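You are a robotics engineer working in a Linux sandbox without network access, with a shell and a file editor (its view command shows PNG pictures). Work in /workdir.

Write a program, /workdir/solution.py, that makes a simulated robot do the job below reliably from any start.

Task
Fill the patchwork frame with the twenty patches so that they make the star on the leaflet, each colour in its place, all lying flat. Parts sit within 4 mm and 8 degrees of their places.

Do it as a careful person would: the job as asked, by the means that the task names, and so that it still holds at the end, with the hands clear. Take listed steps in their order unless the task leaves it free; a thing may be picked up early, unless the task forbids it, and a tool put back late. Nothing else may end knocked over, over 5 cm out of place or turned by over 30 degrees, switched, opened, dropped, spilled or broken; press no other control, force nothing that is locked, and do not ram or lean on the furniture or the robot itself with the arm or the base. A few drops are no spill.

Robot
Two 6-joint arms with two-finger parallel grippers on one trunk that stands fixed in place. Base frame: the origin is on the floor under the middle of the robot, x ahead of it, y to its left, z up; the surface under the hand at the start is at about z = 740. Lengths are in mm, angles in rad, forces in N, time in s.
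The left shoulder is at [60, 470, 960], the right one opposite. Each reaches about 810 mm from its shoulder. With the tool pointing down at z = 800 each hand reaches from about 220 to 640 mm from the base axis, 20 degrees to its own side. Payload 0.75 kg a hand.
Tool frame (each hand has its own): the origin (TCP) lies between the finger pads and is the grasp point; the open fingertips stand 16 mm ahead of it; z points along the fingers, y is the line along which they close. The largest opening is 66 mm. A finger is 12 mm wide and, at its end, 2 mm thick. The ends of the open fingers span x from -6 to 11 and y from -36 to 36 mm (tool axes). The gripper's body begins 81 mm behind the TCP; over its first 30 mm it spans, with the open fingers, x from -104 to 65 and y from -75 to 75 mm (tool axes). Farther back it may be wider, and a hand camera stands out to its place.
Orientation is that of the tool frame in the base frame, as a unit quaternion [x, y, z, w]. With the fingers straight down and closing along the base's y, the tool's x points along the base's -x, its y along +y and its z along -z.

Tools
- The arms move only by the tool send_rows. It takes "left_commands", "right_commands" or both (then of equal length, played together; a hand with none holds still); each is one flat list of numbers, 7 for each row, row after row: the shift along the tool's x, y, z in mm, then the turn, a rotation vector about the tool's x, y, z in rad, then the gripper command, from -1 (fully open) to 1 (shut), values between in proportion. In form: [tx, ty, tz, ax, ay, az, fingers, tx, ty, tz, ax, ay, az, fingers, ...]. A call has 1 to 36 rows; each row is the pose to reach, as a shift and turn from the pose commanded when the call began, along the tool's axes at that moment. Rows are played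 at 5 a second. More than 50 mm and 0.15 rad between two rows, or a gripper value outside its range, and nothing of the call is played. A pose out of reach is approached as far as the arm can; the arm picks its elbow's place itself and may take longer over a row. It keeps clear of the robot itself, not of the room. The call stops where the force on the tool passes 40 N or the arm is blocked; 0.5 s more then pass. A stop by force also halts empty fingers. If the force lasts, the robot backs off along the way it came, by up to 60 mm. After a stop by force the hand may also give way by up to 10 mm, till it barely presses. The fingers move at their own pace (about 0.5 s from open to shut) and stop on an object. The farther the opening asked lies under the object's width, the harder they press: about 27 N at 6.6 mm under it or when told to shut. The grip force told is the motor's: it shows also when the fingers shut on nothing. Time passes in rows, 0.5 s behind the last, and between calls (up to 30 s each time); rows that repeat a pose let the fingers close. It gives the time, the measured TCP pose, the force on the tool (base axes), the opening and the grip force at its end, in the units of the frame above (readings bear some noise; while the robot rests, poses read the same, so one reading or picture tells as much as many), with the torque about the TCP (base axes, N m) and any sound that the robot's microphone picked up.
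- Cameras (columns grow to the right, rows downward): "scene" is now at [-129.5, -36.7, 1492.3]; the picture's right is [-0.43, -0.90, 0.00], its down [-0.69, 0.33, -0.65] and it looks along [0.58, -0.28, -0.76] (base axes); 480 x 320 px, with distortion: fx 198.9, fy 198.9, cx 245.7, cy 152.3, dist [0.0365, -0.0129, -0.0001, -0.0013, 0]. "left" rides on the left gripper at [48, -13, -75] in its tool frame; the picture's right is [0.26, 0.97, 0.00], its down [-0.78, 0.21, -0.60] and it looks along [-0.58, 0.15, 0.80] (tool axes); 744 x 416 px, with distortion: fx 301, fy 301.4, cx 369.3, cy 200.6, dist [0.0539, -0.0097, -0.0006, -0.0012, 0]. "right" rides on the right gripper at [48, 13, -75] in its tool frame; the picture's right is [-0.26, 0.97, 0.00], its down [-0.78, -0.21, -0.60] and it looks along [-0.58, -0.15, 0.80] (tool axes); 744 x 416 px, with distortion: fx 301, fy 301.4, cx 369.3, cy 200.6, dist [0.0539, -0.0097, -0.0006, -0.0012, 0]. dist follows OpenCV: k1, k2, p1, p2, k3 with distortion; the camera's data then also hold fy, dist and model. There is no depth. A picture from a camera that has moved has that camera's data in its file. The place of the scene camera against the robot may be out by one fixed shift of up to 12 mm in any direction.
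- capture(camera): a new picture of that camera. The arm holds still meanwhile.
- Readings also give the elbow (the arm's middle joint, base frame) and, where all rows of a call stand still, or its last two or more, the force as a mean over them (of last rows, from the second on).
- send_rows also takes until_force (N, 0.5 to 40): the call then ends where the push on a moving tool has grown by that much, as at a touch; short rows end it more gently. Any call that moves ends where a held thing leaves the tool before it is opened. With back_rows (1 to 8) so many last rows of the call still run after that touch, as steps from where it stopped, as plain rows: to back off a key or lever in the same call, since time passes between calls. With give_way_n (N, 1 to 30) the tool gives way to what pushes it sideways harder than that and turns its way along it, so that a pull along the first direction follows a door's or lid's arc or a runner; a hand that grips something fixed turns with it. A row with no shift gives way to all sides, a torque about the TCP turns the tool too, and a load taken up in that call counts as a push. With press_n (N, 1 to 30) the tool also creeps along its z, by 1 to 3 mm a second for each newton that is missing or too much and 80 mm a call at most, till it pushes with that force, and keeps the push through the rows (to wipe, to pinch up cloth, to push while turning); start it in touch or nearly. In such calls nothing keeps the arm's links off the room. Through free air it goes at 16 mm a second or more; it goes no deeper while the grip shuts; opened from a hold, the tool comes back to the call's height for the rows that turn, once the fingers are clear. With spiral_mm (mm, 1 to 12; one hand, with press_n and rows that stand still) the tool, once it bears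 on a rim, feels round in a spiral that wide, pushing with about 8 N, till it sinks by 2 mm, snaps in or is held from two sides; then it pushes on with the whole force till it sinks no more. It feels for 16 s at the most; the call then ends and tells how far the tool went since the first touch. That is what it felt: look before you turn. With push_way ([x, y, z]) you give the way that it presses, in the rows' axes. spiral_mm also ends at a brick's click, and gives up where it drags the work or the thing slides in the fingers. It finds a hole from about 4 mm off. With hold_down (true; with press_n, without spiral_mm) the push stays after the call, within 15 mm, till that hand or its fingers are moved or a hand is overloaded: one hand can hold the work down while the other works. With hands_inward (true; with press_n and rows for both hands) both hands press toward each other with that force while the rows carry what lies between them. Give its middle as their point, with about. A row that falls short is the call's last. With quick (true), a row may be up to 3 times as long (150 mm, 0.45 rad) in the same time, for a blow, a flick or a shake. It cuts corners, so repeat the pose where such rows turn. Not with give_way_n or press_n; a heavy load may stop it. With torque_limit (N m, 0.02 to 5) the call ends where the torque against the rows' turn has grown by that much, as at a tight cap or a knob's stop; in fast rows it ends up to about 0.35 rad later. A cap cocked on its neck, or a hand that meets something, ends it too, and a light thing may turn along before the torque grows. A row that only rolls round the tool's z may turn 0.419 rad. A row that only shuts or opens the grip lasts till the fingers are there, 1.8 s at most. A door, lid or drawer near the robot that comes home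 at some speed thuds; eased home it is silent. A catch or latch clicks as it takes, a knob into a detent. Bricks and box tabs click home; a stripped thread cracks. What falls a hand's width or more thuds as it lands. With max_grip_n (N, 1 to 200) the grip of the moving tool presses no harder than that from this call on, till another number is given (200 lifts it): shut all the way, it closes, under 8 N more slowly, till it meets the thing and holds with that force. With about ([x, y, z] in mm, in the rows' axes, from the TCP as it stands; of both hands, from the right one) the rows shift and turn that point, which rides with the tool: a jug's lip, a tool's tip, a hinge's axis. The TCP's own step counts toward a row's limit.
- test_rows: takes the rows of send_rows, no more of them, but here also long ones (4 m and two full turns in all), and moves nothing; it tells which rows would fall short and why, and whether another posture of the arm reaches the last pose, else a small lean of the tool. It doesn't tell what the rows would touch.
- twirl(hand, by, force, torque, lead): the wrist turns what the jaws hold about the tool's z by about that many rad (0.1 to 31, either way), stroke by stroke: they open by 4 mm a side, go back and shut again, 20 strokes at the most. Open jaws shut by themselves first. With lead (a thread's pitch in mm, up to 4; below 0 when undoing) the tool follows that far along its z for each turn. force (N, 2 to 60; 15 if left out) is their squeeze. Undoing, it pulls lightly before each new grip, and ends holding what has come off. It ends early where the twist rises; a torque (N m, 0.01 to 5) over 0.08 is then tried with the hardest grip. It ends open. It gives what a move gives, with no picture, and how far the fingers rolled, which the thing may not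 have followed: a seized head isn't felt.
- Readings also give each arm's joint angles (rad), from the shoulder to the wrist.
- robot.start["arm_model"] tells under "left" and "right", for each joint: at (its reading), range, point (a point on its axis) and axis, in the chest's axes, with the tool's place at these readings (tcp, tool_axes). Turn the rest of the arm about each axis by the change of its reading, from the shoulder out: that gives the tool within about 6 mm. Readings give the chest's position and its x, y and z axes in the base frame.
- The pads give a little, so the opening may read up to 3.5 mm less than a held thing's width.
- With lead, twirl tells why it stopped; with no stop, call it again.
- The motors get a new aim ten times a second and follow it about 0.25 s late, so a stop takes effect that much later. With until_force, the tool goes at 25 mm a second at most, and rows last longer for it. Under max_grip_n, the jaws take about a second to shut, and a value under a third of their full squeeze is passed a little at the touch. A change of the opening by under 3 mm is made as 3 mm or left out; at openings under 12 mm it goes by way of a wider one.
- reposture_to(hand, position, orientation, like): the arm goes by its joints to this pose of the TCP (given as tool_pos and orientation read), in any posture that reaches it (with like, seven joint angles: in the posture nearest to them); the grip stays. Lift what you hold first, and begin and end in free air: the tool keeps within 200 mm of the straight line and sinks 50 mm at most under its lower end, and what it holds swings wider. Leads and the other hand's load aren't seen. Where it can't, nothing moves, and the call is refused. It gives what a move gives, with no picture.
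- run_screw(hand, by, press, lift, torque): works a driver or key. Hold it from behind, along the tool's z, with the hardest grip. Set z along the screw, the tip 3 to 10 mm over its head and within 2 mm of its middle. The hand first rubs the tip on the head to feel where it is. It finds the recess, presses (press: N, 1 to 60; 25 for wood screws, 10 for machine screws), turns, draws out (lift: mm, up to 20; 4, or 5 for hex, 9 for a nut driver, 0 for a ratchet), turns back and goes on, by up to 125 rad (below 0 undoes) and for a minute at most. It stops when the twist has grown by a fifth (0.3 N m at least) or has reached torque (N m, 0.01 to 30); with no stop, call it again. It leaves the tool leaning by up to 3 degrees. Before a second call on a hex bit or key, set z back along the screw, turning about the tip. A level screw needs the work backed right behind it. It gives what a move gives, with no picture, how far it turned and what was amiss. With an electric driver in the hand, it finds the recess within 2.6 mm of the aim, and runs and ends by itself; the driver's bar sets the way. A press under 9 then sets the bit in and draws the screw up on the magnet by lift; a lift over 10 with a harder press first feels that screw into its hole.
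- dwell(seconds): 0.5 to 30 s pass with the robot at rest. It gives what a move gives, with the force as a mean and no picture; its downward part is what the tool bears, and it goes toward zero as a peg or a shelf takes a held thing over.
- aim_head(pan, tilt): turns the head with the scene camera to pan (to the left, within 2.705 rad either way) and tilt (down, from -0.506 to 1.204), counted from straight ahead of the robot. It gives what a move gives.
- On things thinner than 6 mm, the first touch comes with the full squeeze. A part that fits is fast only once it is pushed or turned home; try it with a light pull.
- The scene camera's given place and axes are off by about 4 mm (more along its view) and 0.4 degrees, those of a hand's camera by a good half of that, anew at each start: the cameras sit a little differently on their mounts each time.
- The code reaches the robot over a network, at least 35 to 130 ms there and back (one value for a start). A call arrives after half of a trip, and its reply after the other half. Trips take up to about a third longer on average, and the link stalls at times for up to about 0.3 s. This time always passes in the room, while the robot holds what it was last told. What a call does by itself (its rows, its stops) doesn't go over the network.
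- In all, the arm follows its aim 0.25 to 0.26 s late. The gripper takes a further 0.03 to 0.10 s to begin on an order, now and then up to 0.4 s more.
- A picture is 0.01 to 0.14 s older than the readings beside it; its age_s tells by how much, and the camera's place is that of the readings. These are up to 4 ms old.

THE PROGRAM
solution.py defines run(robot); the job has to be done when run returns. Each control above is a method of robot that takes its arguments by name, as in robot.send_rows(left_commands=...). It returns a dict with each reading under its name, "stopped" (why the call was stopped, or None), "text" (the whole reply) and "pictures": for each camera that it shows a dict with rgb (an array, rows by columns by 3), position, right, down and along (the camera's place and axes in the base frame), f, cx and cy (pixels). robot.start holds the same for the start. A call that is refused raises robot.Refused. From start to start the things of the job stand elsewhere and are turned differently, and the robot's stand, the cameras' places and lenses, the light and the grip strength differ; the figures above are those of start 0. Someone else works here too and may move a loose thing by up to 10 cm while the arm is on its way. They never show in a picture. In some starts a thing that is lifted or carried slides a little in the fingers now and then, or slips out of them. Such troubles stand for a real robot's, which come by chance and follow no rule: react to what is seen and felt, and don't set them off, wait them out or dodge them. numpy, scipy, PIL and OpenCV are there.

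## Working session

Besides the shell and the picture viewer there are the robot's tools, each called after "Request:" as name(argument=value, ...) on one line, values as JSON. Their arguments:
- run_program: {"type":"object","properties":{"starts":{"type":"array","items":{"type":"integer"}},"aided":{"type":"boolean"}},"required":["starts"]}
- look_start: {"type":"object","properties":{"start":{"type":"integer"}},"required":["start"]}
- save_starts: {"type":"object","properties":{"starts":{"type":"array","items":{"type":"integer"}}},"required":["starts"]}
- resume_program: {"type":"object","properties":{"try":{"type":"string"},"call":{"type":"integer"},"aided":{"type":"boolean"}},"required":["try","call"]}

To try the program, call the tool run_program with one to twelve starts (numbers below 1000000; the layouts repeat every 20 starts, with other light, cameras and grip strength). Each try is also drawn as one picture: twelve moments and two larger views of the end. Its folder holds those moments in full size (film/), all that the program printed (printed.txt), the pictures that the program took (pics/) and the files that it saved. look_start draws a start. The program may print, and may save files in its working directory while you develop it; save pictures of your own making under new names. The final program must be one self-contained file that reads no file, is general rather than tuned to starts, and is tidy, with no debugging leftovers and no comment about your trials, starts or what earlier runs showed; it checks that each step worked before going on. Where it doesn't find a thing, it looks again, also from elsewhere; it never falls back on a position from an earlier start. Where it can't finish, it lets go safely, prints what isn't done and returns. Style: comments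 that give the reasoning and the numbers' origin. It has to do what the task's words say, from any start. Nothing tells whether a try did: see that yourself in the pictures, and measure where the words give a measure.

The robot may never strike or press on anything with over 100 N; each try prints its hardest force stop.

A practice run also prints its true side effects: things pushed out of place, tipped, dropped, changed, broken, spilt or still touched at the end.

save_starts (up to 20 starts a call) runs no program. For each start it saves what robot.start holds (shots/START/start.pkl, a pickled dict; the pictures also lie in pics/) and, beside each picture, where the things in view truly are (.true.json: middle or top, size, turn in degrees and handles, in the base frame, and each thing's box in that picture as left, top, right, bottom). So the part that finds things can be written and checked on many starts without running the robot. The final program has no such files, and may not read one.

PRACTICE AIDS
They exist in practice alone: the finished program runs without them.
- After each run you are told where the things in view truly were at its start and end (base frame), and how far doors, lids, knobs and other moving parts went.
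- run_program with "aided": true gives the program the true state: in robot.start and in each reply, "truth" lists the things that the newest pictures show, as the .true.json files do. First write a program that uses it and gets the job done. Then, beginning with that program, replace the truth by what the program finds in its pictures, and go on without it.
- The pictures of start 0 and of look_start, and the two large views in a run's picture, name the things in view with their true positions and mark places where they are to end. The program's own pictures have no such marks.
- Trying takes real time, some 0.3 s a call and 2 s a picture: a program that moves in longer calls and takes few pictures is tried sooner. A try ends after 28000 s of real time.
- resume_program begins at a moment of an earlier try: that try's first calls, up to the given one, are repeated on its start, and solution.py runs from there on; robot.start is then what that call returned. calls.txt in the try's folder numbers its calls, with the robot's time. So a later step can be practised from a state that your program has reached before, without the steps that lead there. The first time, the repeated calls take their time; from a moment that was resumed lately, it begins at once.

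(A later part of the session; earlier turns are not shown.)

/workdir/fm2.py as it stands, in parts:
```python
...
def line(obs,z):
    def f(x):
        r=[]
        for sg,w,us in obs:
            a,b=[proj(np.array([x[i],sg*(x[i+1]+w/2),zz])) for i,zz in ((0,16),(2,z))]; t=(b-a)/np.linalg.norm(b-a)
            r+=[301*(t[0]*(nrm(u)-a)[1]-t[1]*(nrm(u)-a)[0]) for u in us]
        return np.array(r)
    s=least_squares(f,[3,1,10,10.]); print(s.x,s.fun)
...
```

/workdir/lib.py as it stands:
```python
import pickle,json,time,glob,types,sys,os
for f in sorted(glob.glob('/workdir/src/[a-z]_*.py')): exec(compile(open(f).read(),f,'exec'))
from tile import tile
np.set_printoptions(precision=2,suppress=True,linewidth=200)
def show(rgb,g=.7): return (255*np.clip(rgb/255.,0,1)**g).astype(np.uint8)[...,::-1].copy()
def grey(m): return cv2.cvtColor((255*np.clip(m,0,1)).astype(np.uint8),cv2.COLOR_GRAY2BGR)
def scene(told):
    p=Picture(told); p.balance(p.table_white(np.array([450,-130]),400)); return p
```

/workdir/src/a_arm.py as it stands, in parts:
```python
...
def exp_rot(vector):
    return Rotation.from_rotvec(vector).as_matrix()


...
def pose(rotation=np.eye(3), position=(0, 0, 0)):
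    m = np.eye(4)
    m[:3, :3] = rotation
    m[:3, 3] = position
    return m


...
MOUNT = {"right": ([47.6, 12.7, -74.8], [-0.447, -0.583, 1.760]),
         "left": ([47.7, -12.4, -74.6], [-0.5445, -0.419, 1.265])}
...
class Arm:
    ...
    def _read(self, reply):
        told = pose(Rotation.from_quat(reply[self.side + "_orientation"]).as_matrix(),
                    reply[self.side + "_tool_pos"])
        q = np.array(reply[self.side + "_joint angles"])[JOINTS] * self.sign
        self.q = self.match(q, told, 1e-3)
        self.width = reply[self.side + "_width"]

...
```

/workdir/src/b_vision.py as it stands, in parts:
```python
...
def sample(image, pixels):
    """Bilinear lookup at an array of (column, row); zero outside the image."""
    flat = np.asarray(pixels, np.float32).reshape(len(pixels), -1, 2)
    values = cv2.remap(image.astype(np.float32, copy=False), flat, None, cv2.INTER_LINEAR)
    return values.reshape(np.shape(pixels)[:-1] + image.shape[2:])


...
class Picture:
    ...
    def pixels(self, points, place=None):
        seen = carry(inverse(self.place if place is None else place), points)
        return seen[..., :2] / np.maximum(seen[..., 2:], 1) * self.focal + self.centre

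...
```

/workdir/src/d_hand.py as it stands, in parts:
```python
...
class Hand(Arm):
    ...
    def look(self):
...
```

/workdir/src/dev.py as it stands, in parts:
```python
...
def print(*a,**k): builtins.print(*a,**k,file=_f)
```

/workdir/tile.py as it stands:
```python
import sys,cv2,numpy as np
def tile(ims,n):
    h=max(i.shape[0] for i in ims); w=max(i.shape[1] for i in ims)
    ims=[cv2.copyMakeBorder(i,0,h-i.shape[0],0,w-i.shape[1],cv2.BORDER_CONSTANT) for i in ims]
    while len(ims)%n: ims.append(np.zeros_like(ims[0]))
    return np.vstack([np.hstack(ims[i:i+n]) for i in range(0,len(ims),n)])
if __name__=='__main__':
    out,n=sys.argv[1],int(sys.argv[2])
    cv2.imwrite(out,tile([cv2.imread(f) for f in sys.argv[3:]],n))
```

Request:
run_program(starts=[3,4,6,10,15,17], aided=true)

```text
start 3: the program ran to its end; ended at 229 s after 111 calls; force stops 0; side effects: none; picture: runs/011_start3/film.png
truly, at the start (base frame, mm): patchwork frame middle [501.0, -35.0, 748.0], turned -76.0 degrees; square patch middle [492.0, -219.0, 755.0], turned -178.0 degrees; large triangle patch middle [558.0, -353.0, 755.0], turned -91.0 degrees; small triangle patch middle [346.0, -297.0, 755.0], turned -83.0 degrees; small triangle patch middle [351.0, 307.0, 755.0], turned -176.0 degrees; square patch middle [325.0, -227.0, 755.0], turned 84.0 degrees; square patch middle [501.0, 304.0, 755.0], turned 88.0 degrees; large triangle patch middle [558.0, -237.0, 755.0], turned -96.0 degrees; small triangle patch middle [349.0, 235.0, 755.0], turned 89.0 degrees; small triangle patch middle [420.0, -369.0, 755.0], turned -3.0 degrees; square patch middle [422.0, 154.0, 755.0], turned 172.0 degrees; square patch middle [427.0, 306.0, 755.0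], turned -89.0 degrees; large triangle patch middle [572.0, 140.0, 755.0], turned 66.0 degrees; small triangle patch middle [416.0, -221.0, 755.0], turned -174.0 degrees; small triangle patch middle [494.0, -369.0, 755.0], turned 5.0 degrees; square patch middle [344.0, -371.0, 755.0], turned -87.0 degrees
truly, at the end (base frame, mm): patchwork frame middle [501.0, -35.0, 748.0], turned -76.0 degrees; square patch middle [492.0, -219.0, 755.0], turned -178.0 degrees; large triangle patch middle [558.0, -353.0, 755.0], turned -91.0 degrees; small triangle patch middle [346.0, -297.0, 755.0], turned -83.0 degrees; small triangle patch middle [351.0, 307.0, 755.0], turned -176.0 degrees; square patch middle [325.0, -227.0, 755.0], turned 84.0 degrees; square patch middle [501.0, 304.0, 755.0], turned 88.0 degrees; large triangle patch middle [558.0, -237.0, 755.0], turned -96.0 degrees; small triangle patch middle [349.0, 235.0, 755.0], turned 89.0 degrees; small triangle patch middle [420.0, -369.0, 755.0], turned -3.0 degrees; square patch middle [422.0, 154.0, 755.0], turned 172.0 degrees; square patch middle [427.0, 306.0, 755.0], turned -89.0 degrees; large triangle patch middle [572.0, 140.0, 755.0], turned 66.0 degrees; small triangle patch middle [416.0, -221.0, 755.0], turned -174.0 degrees; small triangle patch middle [494.0, -369.0, 755.0], turned 5.0 degrees; square patch middle [344.0, -371.0, 755.0], turned -87.0 degrees

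start 4: the program ran to its end; ended at 224 s after 114 calls; force stops 0; side effects: none; picture: runs/011_start4/film.png
truly, at the start (base frame, mm): patchwork frame middle [495.0, -140.0, 748.0], turned -88.0 degrees; square patch middle [496.0, -349.0, 755.0], turned -125.0 degrees; large triangle patch middle [568.0, -448.0, 755.0], turned -88.0 degrees; small triangle patch middle [355.0, -401.0, 755.0], turned -81.0 degrees; small triangle patch middle [328.0, 184.0, 755.0], turned -176.0 degrees; square patch middle [349.0, -323.0, 755.0], turned -179.0 degrees; square patch middle [478.0, 184.0, 755.0], turned 89.0 degrees; large triangle patch middle [564.0, -332.0, 755.0], turned -94.0 degrees; small triangle patch middle [394.0, 97.0, 755.0], turned 30.0 degrees; small triangle patch middle [432.0, -470.0, 755.0], turned -1.0 degrees; square patch middle [401.0, 33.0, 755.0], turned 173.0 degrees; square patch middle [404.0, 185.0, 755.0], turned -89.0 degrees; large triangle patch middle [541.0, 49.0, 755.0], turned -95.0 degrees; small triangle patch middle [421.0, -323.0, 755.0], turned -172.0 degrees; small triangle patch middle [619.0, -481.0, 751.0], turned 137.0 degrees; square patch middle [355.0, -475.0, 755.0], turned -85.0 degrees
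truly, at the end (base frame, mm): patchwork frame middle [495.0, -140.0, 748.0], turned -88.0 degrees; square patch middle [496.0, -349.0, 755.0], turned -125.0 degrees; large triangle patch middle [568.0, -448.0, 755.0], turned -88.0 degrees; small triangle patch middle [355.0, -401.0, 755.0], turned -81.0 degrees; small triangle patch middle [328.0, 184.0, 755.0], turned -176.0 degrees; square patch middle [349.0, -323.0, 755.0], turned -179.0 degrees; square patch middle [478.0, 184.0, 755.0], turned 89.0 degrees; large triangle patch middle [564.0, -332.0, 755.0], turned -94.0 degrees; small triangle patch middle [394.0, 97.0, 755.0], turned 30.0 degrees; small triangle patch middle [432.0, -470.0, 755.0], turned -1.0 degrees; square patch middle [401.0, 33.0, 755.0], turned 173.0 degrees; square patch middle [404.0, 185.0, 755.0], turned -89.0 degrees; large triangle patch middle [541.0, 49.0, 755.0], turned -95.0 degrees; small triangle patch middle [421.0, -323.0, 755.0], turned -172.0 degrees; small triangle patch middle [619.0, -481.0, 751.0], turned 137.0 degrees; square patch middle [355.0, -475.0, 755.0], turned -85.0 degrees

start 6: the program ran to its end; ended at 228 s after 111 calls; force stops 0; side effects: none; picture: runs/011_start6/film.png
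truly, at the start (base frame, mm): patchwork frame middle [483.0, -136.0, 748.0], turned -90.0 degrees; square patch middle [507.0, -335.0, 755.0], turned 178.0 degrees; large triangle patch middle [557.0, -495.0, 755.0], turned -108.0 degrees; small triangle patch middle [356.0, -402.0, 755.0], turned -88.0 degrees; small triangle patch middle [337.0, 194.0, 755.0], turned -179.0 degrees; square patch middle [359.0, -324.0, 755.0], turned 174.0 degrees; square patch middle [487.0, 185.0, 755.0], turned 86.0 degrees; large triangle patch middle [571.0, -357.0, 755.0], turned -100.0 degrees; small triangle patch middle [331.0, 122.0, 755.0], turned 86.0 degrees; small triangle patch middle [424.0, -479.0, 755.0], turned -7.0 degrees; square patch middle [401.0, 39.0, 755.0], turned 170.0 degrees; square patch middle [413.0, 190.0, 755.0], turned -92.0 degrees; large triangle patch middle [542.0, 46.0, 755.0], turned -98.0 degrees; small triangle patch middle [420.0, -334.0, 755.0], turned -63.0 degrees; small triangle patch middle [498.0, -484.0, 755.0], turned 1.0 degrees; square patch middle [348.0, -475.0, 755.0], turned -91.0 degrees
truly, at the end (base frame, mm): patchwork frame middle [483.0, -136.0, 748.0], turned -90.0 degrees; square patch middle [507.0, -335.0, 755.0], turned 178.0 degrees; large triangle patch middle [557.0, -495.0, 755.0], turned -108.0 degrees; small triangle patch middle [356.0, -402.0, 755.0], turned -88.0 degrees; small triangle patch middle [337.0, 194.0, 755.0], turned -179.0 degrees; square patch middle [359.0, -324.0, 755.0], turned 174.0 degrees; square patch middle [487.0, 185.0, 755.0], turned 86.0 degrees; large triangle patch middle [571.0, -357.0, 755.0], turned -100.0 degrees; small triangle patch middle [331.0, 122.0, 755.0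], turned 86.0 degrees; small triangle patch middle [424.0, -479.0, 755.0], turned -7.0 degrees; square patch middle [425.0, 58.0, 755.0], turned 168.0 degrees; square patch middle [413.0, 190.0, 755.0], turned -92.0 degrees; large triangle patch middle [542.0, 46.0, 755.0], turned -98.0 degrees; small triangle patch middle [420.0, -334.0, 755.0], turned -63.0 degrees; small triangle patch middle [498.0, -484.0, 755.0], turned 1.0 degrees; square patch middle [348.0, -475.0, 755.0], turned -91.0 degrees

start 10: the program ran to its end; ended at 214 s after 108 calls; force stops 0; side effects: none; picture: runs/011_start10/film.png
truly, at the start (base frame, mm): patchwork frame middle [363.0, -206.0, 748.0], turned -90.0 degrees; square patch middle [442.0, -369.0, 755.0], turned -178.0 degrees; large triangle patch middle [508.0, -503.0, 755.0], turned -91.0 degrees; small triangle patch middle [350.0, -460.0, 755.0], turned -56.0 degrees; small triangle patch middle [292.0, 139.0, 755.0], turned -174.0 degrees; square patch middle [294.0, -369.0, 755.0], turned 178.0 degrees; square patch middle [442.0, 141.0, 755.0], turned 90.0 degrees; large triangle patch middle [506.0, -401.0, 755.0], turned 91.0 degrees; small triangle patch middle [298.0, 50.0, 755.0], turned -9.0 degrees; small triangle patch middle [370.0, -519.0, 755.0], turned -3.0 degrees; square patch middle [317.0, -30.0, 755.0], turned 148.0 degrees; square patch middle [368.0, 141.0, 755.0], turned -87.0 degrees; large triangle patch middle [508.0, 7.0, 755.0], turned -94.0 degrees; small triangle patch middle [366.0, -371.0, 755.0], turned -174.0 degrees; small triangle patch middle [444.0, -519.0, 755.0], turned 5.0 degrees; square patch middle [277.0, -466.0, 755.0], turned -58.0 degrees
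truly, at the end (base frame, mm): patchwork frame middle [363.0, -206.0, 748.0], turned -90.0 degrees; square patch middle [442.0, -369.0, 755.0], turned -178.0 degrees; large triangle patch middle [508.0, -503.0, 755.0], turned -91.0 degrees; small triangle patch middle [350.0, -460.0, 755.0], turned -56.0 degrees; small triangle patch middle [292.0, 139.0, 755.0], turned -174.0 degrees; square patch middle [294.0, -369.0, 755.0], turned 178.0 degrees; square patch middle [442.0, 141.0, 755.0], turned 90.0 degrees; large triangle patch middle [506.0, -401.0, 755.0], turned 91.0 degrees; small triangle patch middle [298.0, 50.0, 755.0], turned -9.0 degrees; small triangle patch middle [370.0, -519.0, 755.0], turned -3.0 degrees; square patch middle [317.0, -30.0, 755.0], turned 148.0 degrees; square patch middle [368.0, 141.0, 755.0], turned -87.0 degrees; large triangle patch middle [508.0, 7.0, 755.0], turned -94.0 degrees; small triangle patch middle [366.0, -371.0, 755.0], turned -174.0 degrees; small triangle patch middle [444.0, -519.0, 755.0], turned 5.0 degrees; square patch middle [277.0, -466.0, 755.0], turned -58.0 degrees

start 15: the program ran to its end; ended at 211 s after 107 calls; force stops 0; side effects: none; picture: runs/011_start15/film.png
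truly, at the start (base frame, mm): patchwork frame middle [404.0, -195.0, 748.0], turned -85.0 degrees; square patch middle [442.0, -369.0, 755.0], turned -178.0 degrees; large triangle patch middle [520.0, -535.0, 755.0], turned 165.0 degrees; small triangle patch middle [438.0, -435.0, 755.0], turned -168.0 degrees; small triangle patch middle [292.0, 139.0, 755.0], turned -174.0 degrees; square patch middle [294.0, -369.0, 755.0], turned 179.0 degrees; square patch middle [442.0, 141.0, 755.0], turned 90.0 degrees; large triangle patch middle [508.0, -386.0, 755.0], turned -96.0 degrees; small triangle patch middle [375.0, -15.0, 755.0], turned -62.0 degrees; small triangle patch middle [370.0, -519.0, 755.0], turned -3.0 degrees; square patch middle [512.0, 123.0, 755.0], turned -145.0 degrees; square patch middle [368.0, 141.0, 755.0], turned -87.0 degrees; large triangle patch middle [508.0, 7.0, 755.0], turned -94.0 degrees; small triangle patch middle [366.0, -371.0, 755.0], turned -174.0 degrees; small triangle patch middle [444.0, -519.0, 755.0], turned 5.0 degrees; square patch middle [284.0, -512.0, 755.0], turned 77.0 degrees
truly, at the end (base frame, mm): patchwork frame middle [404.0, -195.0, 748.0], turned -85.0 degrees; square patch middle [442.0, -369.0, 755.0], turned -178.0 degrees; large triangle patch middle [520.0, -535.0, 755.0], turned 165.0 degrees; small triangle patch middle [438.0, -435.0, 755.0], turned -168.0 degrees; small triangle patch middle [292.0, 139.0, 755.0], turned -174.0 degrees; square patch middle [294.0, -369.0, 755.0], turned 179.0 degrees; square patch middle [442.0, 141.0, 755.0], turned 90.0 degrees; large triangle patch middle [508.0, -386.0, 755.0], turned -96.0 degrees; small triangle patch middle [375.0, -15.0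, 755.0], turned -62.0 degrees; small triangle patch middle [370.0, -519.0, 755.0], turned -3.0 degrees; square patch middle [512.0, 123.0, 755.0], turned -145.0 degrees; square patch middle [368.0, 141.0, 755.0], turned -87.0 degrees; large triangle patch middle [508.0, 7.0, 755.0], turned -94.0 degrees; small triangle patch middle [366.0, -371.0, 755.0], turned -174.0 degrees; small triangle patch middle [444.0, -519.0, 755.0], turned 5.0 degrees; square patch middle [284.0, -512.0, 755.0], turned 77.0 degrees

start 17: the program ran to its end; ended at 204 s after 111 calls; force stops 0; side effects: none; picture: runs/011_start17/film.png
truly, at the start (base frame, mm): patchwork frame middle [515.0, -84.0, 748.0], turned -93.0 degrees; square patch middle [540.0, -270.0, 755.0], turned 179.0 degrees; large triangle patch middle [599.0, -407.0, 755.0], turned -94.0 degrees; small triangle patch middle [430.0, -341.0, 755.0], turned 29.0 degrees; small triangle patch middle [385.0, 232.0, 755.0], turned -174.0 degrees; square patch middle [404.0, -251.0, 755.0], turned 100.0 degrees; square patch middle [535.0, 235.0, 755.0], turned 90.0 degrees; large triangle patch middle [605.0, -291.0, 755.0], turned -99.0 degrees; small triangle patch middle [385.0, 160.0, 755.0], turned 91.0 degrees; small triangle patch middle [461.0, -416.0, 755.0], turned -6.0 degrees; square patch middle [461.0, 82.0, 755.0], turned 174.0 degrees; square patch middle [461.0, 234.0, 755.0], turned -87.0 degrees; large triangle patch middle [678.0, 211.0, 751.0], turned -98.0 degrees; small triangle patch middle [464.0, -268.0, 755.0], turned -177.0 degrees; small triangle patch middle [534.0, -419.0, 755.0], turned 2.0 degrees; square patch middle [533.0, -357.0, 755.0], turned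 96.0 degrees
truly, at the end (base frame, mm): patchwork frame middle [515.0, -84.0, 748.0], turned -93.0 degrees; square patch middle [540.0, -270.0, 755.0], turned 179.0 degrees; large triangle patch middle [599.0, -407.0, 755.0], turned -94.0 degrees; small triangle patch middle [430.0, -341.0, 755.0], turned 29.0 degrees; small triangle patch middle [385.0, 232.0, 755.0], turned -174.0 degrees; square patch middle [404.0, -251.0, 755.0], turned 100.0 degrees; square patch middle [535.0, 235.0, 755.0], turned 90.0 degrees; large triangle patch middle [605.0, -291.0, 755.0], turned -99.0 degrees; small triangle patch middle [385.0, 160.0, 755.0], turned 91.0 degrees; small triangle patch middle [461.0, -416.0, 755.0], turned -6.0 degrees; square patch middle [461.0, 82.0, 755.0], turned 174.0 degrees; square patch middle [461.0, 234.0, 755.0], turned -87.0 degrees; large triangle patch middle [678.0, 211.0, 751.0], turned -98.0 degrees; small triangle patch middle [464.0, -268.0, 755.0], turned -177.0 degrees; small triangle patch middle [534.0, -419.0, 755.0], turned 2.0 degrees; square patch middle [533.0, -357.0, 755.0], turned 96.0 degrees
```

```bash
cd /workdir && cat >> lib.py <<'E'
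class Replay:
    def __init__(s,start): s.start=start; s.next=None
    def capture(s,camera): return s.next
def pictures(run,cal=None,tags=None):
    """yields (tag, hand, picture, truth) of a Spy log"""
    log=pickle.load(open(run+'/log.pkl','rb')); R=Replay(log[0][2]); H={s:Hand(R,s) for s in ('right','left')}
    if cal is None: cal=pickle.load(open(run+'/out.pkl','rb'))
    for s,h in H.items():
        if s in cal: h.offset,h.mount,h.white=cal[s]; h.calibrated=True
    for tag,kw,r in log[1:]:
        if 'right_width' in r:
            for h in H.values(): h._read(r)
        if tag.startswith('capture') and kw['camera']!='scene' and (tags is None or tag.split(':')[1] in tags):
            R.next=r; h=H[kw['camera']]; yield tag.split(':')[1],h,h.look(),r.get('truth')
CAL7={'right':(np.array([17,12,-9,-50,29,19])/1e3,pose(exp_rot([7.2e-3,1.2e-3,.1e-3])@exp_rot(MOUNT['right'][1]),np.array(MOUNT['right'][0])+[-3.1,.07,1.4]),None)}
E
tail -qn 7 runs/011_*/dev.txt | grep -v '^[0-9]' ; cat > t3.py <<'E'
from lib import *
im=np.full((900,1300,3),255,np.uint8); f=lambda a,b:(int(500+a*400),int(300-b*300))
cv2.line(im,f(-2,0),f(2,0),(200,)*3); cv2.line(im,f(0,-2),f(0,2),(200,)*3)
for v in np.arange(-2,2,.2): cv2.putText(im,'%.1f'%v,f(v,0),0,.35,(0,0,0)); cv2.putText(im,'%.1f'%v,f(0,v),0,.35,(0,0,0))
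for run in sorted(glob.glob('runs/011_*'))+['runs/010_start14']:
    W={}
    for tag,h,p,tr in pictures(run,tags=['survey']):
        W[h.side]=h.white
        for t in tr:
            if 'frame' in t['name']: pts=np.array([[t['centre'][0]+a,t['centre'][1]+b,748] for a in (-30,-10,10,30) for b in (-30,-10,10,30)])
            else: pts=np.array(t['centre'])+[0,0,-2.5]+10*np.stack([np.cos(np.arange(0,6.28,.1)),np.sin(np.arange(0,6.28,.1)),np.zeros(63)],1)
            u=p.pixels(pts)
            if sample(p.clear,u).min()<1 or np.linalg.norm(pts[0]-p.place[:3,3])>280: continue
            c=np.median(sample(p.colour,u),0); a,b=np.median(sample(p.redness,u)),np.median(sample(p.blueness,u))
            cv2.circle(im,f(a,b),3,tuple(float(v) for v in (np.clip(c,0,1)**.8*220)[::-1]),-1 if 'frame' not in t['name'] else 1)
    print(run,W)
cv2.imwrite('v/a.png',im)
E
python3 t3.py
```

```text
left [-0.89  0.98  0.75  0.12  1.14  2.74] 0.43 129 0.5 [ 0.28  0.62  0.58 10.4  10.85  3.59]
[ 358.01 -213.13] -1.0035032770079095 [1.52 4.25 1.46 2.17 2.13 1.47 1.03 2.52 2.39 5.15 1.36 0.77 1.12 1.13 2.71 1.25]
right [-18.75   4.24  -2.18  -6.92  53.49 -12.8 ] [-2.64  2.31  4.81 -3.67 -2.69 -1.56]
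left [-21.47   7.02 -11.86  -0.72 -22.68   3.89] [ 0.91 -2.81 -4.04  2.67 -4.06 -3.02]
[ 409.61 -191.17] 5.175376865287302 [1.79 1.35 0.54 1.65 1.53 1.67 1.41 1.25 1.42 0.61 2.08 1.33 1.58 3.75 1.19]
right [  9.96   0.64   2.02   5.06 -47.65  39.95] [ 2.87  2.25 -0.3  -3.01  2.66  1.81]
left [ 0.26  2.39  3.73 32.24 -2.92 12.15] [ 0.82  0.18 -0.89  2.    2.95  2.06]
[510.55 -85.89] -3.5957233716619634 [2.13 3.09 2.1  3.49 2.21 2.39 3.58 2.4  3.33 1.61 0.83 1.37 1.23 2.5  1.83 1.99 1.02 1.64]
right [ -9.29   6.53 -12.07  18.46  40.     4.68] [ 2.37 -1.05  2.58 -2.88  5.38  2.92]
left [ -4.43  -4.74   6.34   0.5    0.97 -58.07] [-0.41 -1.05 -1.17 -3.33  1.13  0.39]
[504.97 -29.14] 14.232744065834547 [1.14 2.09 1.1  1.99 2.04 1.19 2.31 1.57 2.12 2.09 1.8  0.99 1.45 3.17 1.4  1.29 3.06 0.43]
right [ -2.06   0.87  -5.15  38.15 -33.48   0.59] [-0.04  1.62 -0.08  4.64  1.44  1.07]
left [-5.86  3.24 -4.68 50.37  9.24 12.89] [-0.99 -2.16  1.18 -2.32 -0.19  0.25]
[ 493.01 -144.84] 2.1287425680152348 [ 1.57  1.53  2.46  1.6   1.94  1.79  1.87  1.86  2.41  1.66  0.82  3.15  1.44  0.78  2.24  1.64 12.77]
right [  6.89  -2.88  12.29 -40.99  -5.3    3.35] [-0.46  0.13  2.63 -0.74 -0.13  0.06]
left [ 12.27  -5.     5.45 -50.46 -13.71 -31.25] [ 1.01  1.25 -1.02 -3.25  1.47  0.48]
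[ 486.31 -138.17] -0.827824304666161 [2.3  1.88 1.85 1.91 1.94 2.31 2.95 2.62 1.81 0.91 1.37 2.83 1.06 2.2  3.74 1.29 2.13 2.98]
right [ -6.46   3.    -0.04   0.75 -13.14   9.93] [ 1.58  3.19  0.85 -2.96 -0.41 -0.53]
left [-21.15  -3.86   4.7   40.99 -50.35  37.14] [ 0.57  0.85 -2.19 -0.12  0.11  0.35]
runs/011_start10 {'left': array([118.36, 105.67,  99.76], dtype=float32), 'right': array([158.87, 150.12, 146.16], dtype=float32)}
runs/011_start15 {'left': array([216.79, 216.51, 214.96], dtype=float32), 'right': array([210.41, 210.03, 208.19], dtype=float32)}
runs/011_start17 {'left': array([213.  , 208.  , 202.59], dtype=float32), 'right': array([206.68, 200.  , 188.25], dtype=float32)}
runs/011_start3 {'left': array([182.37, 159.19, 137.38], dtype=float32), 'right': array([169.78, 158.64, 139.13], dtype=float32)}
runs/011_start4 {'left': array([169.38, 165.  , 164.  ], dtype=float32), 'right': array([169.32, 164.12, 160.79], dtype=float32)}
runs/011_start6 {'left': array([156.02, 151.97, 148.  ], dtype=float32), 'right': array([142.04, 142.  , 140.09], dtype=float32)}
runs/010_start14 {'left': array([192.65, 178.38, 160.  ], dtype=float32), 'right': array([199.75, 188.03, 173.98], dtype=float32)}
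```

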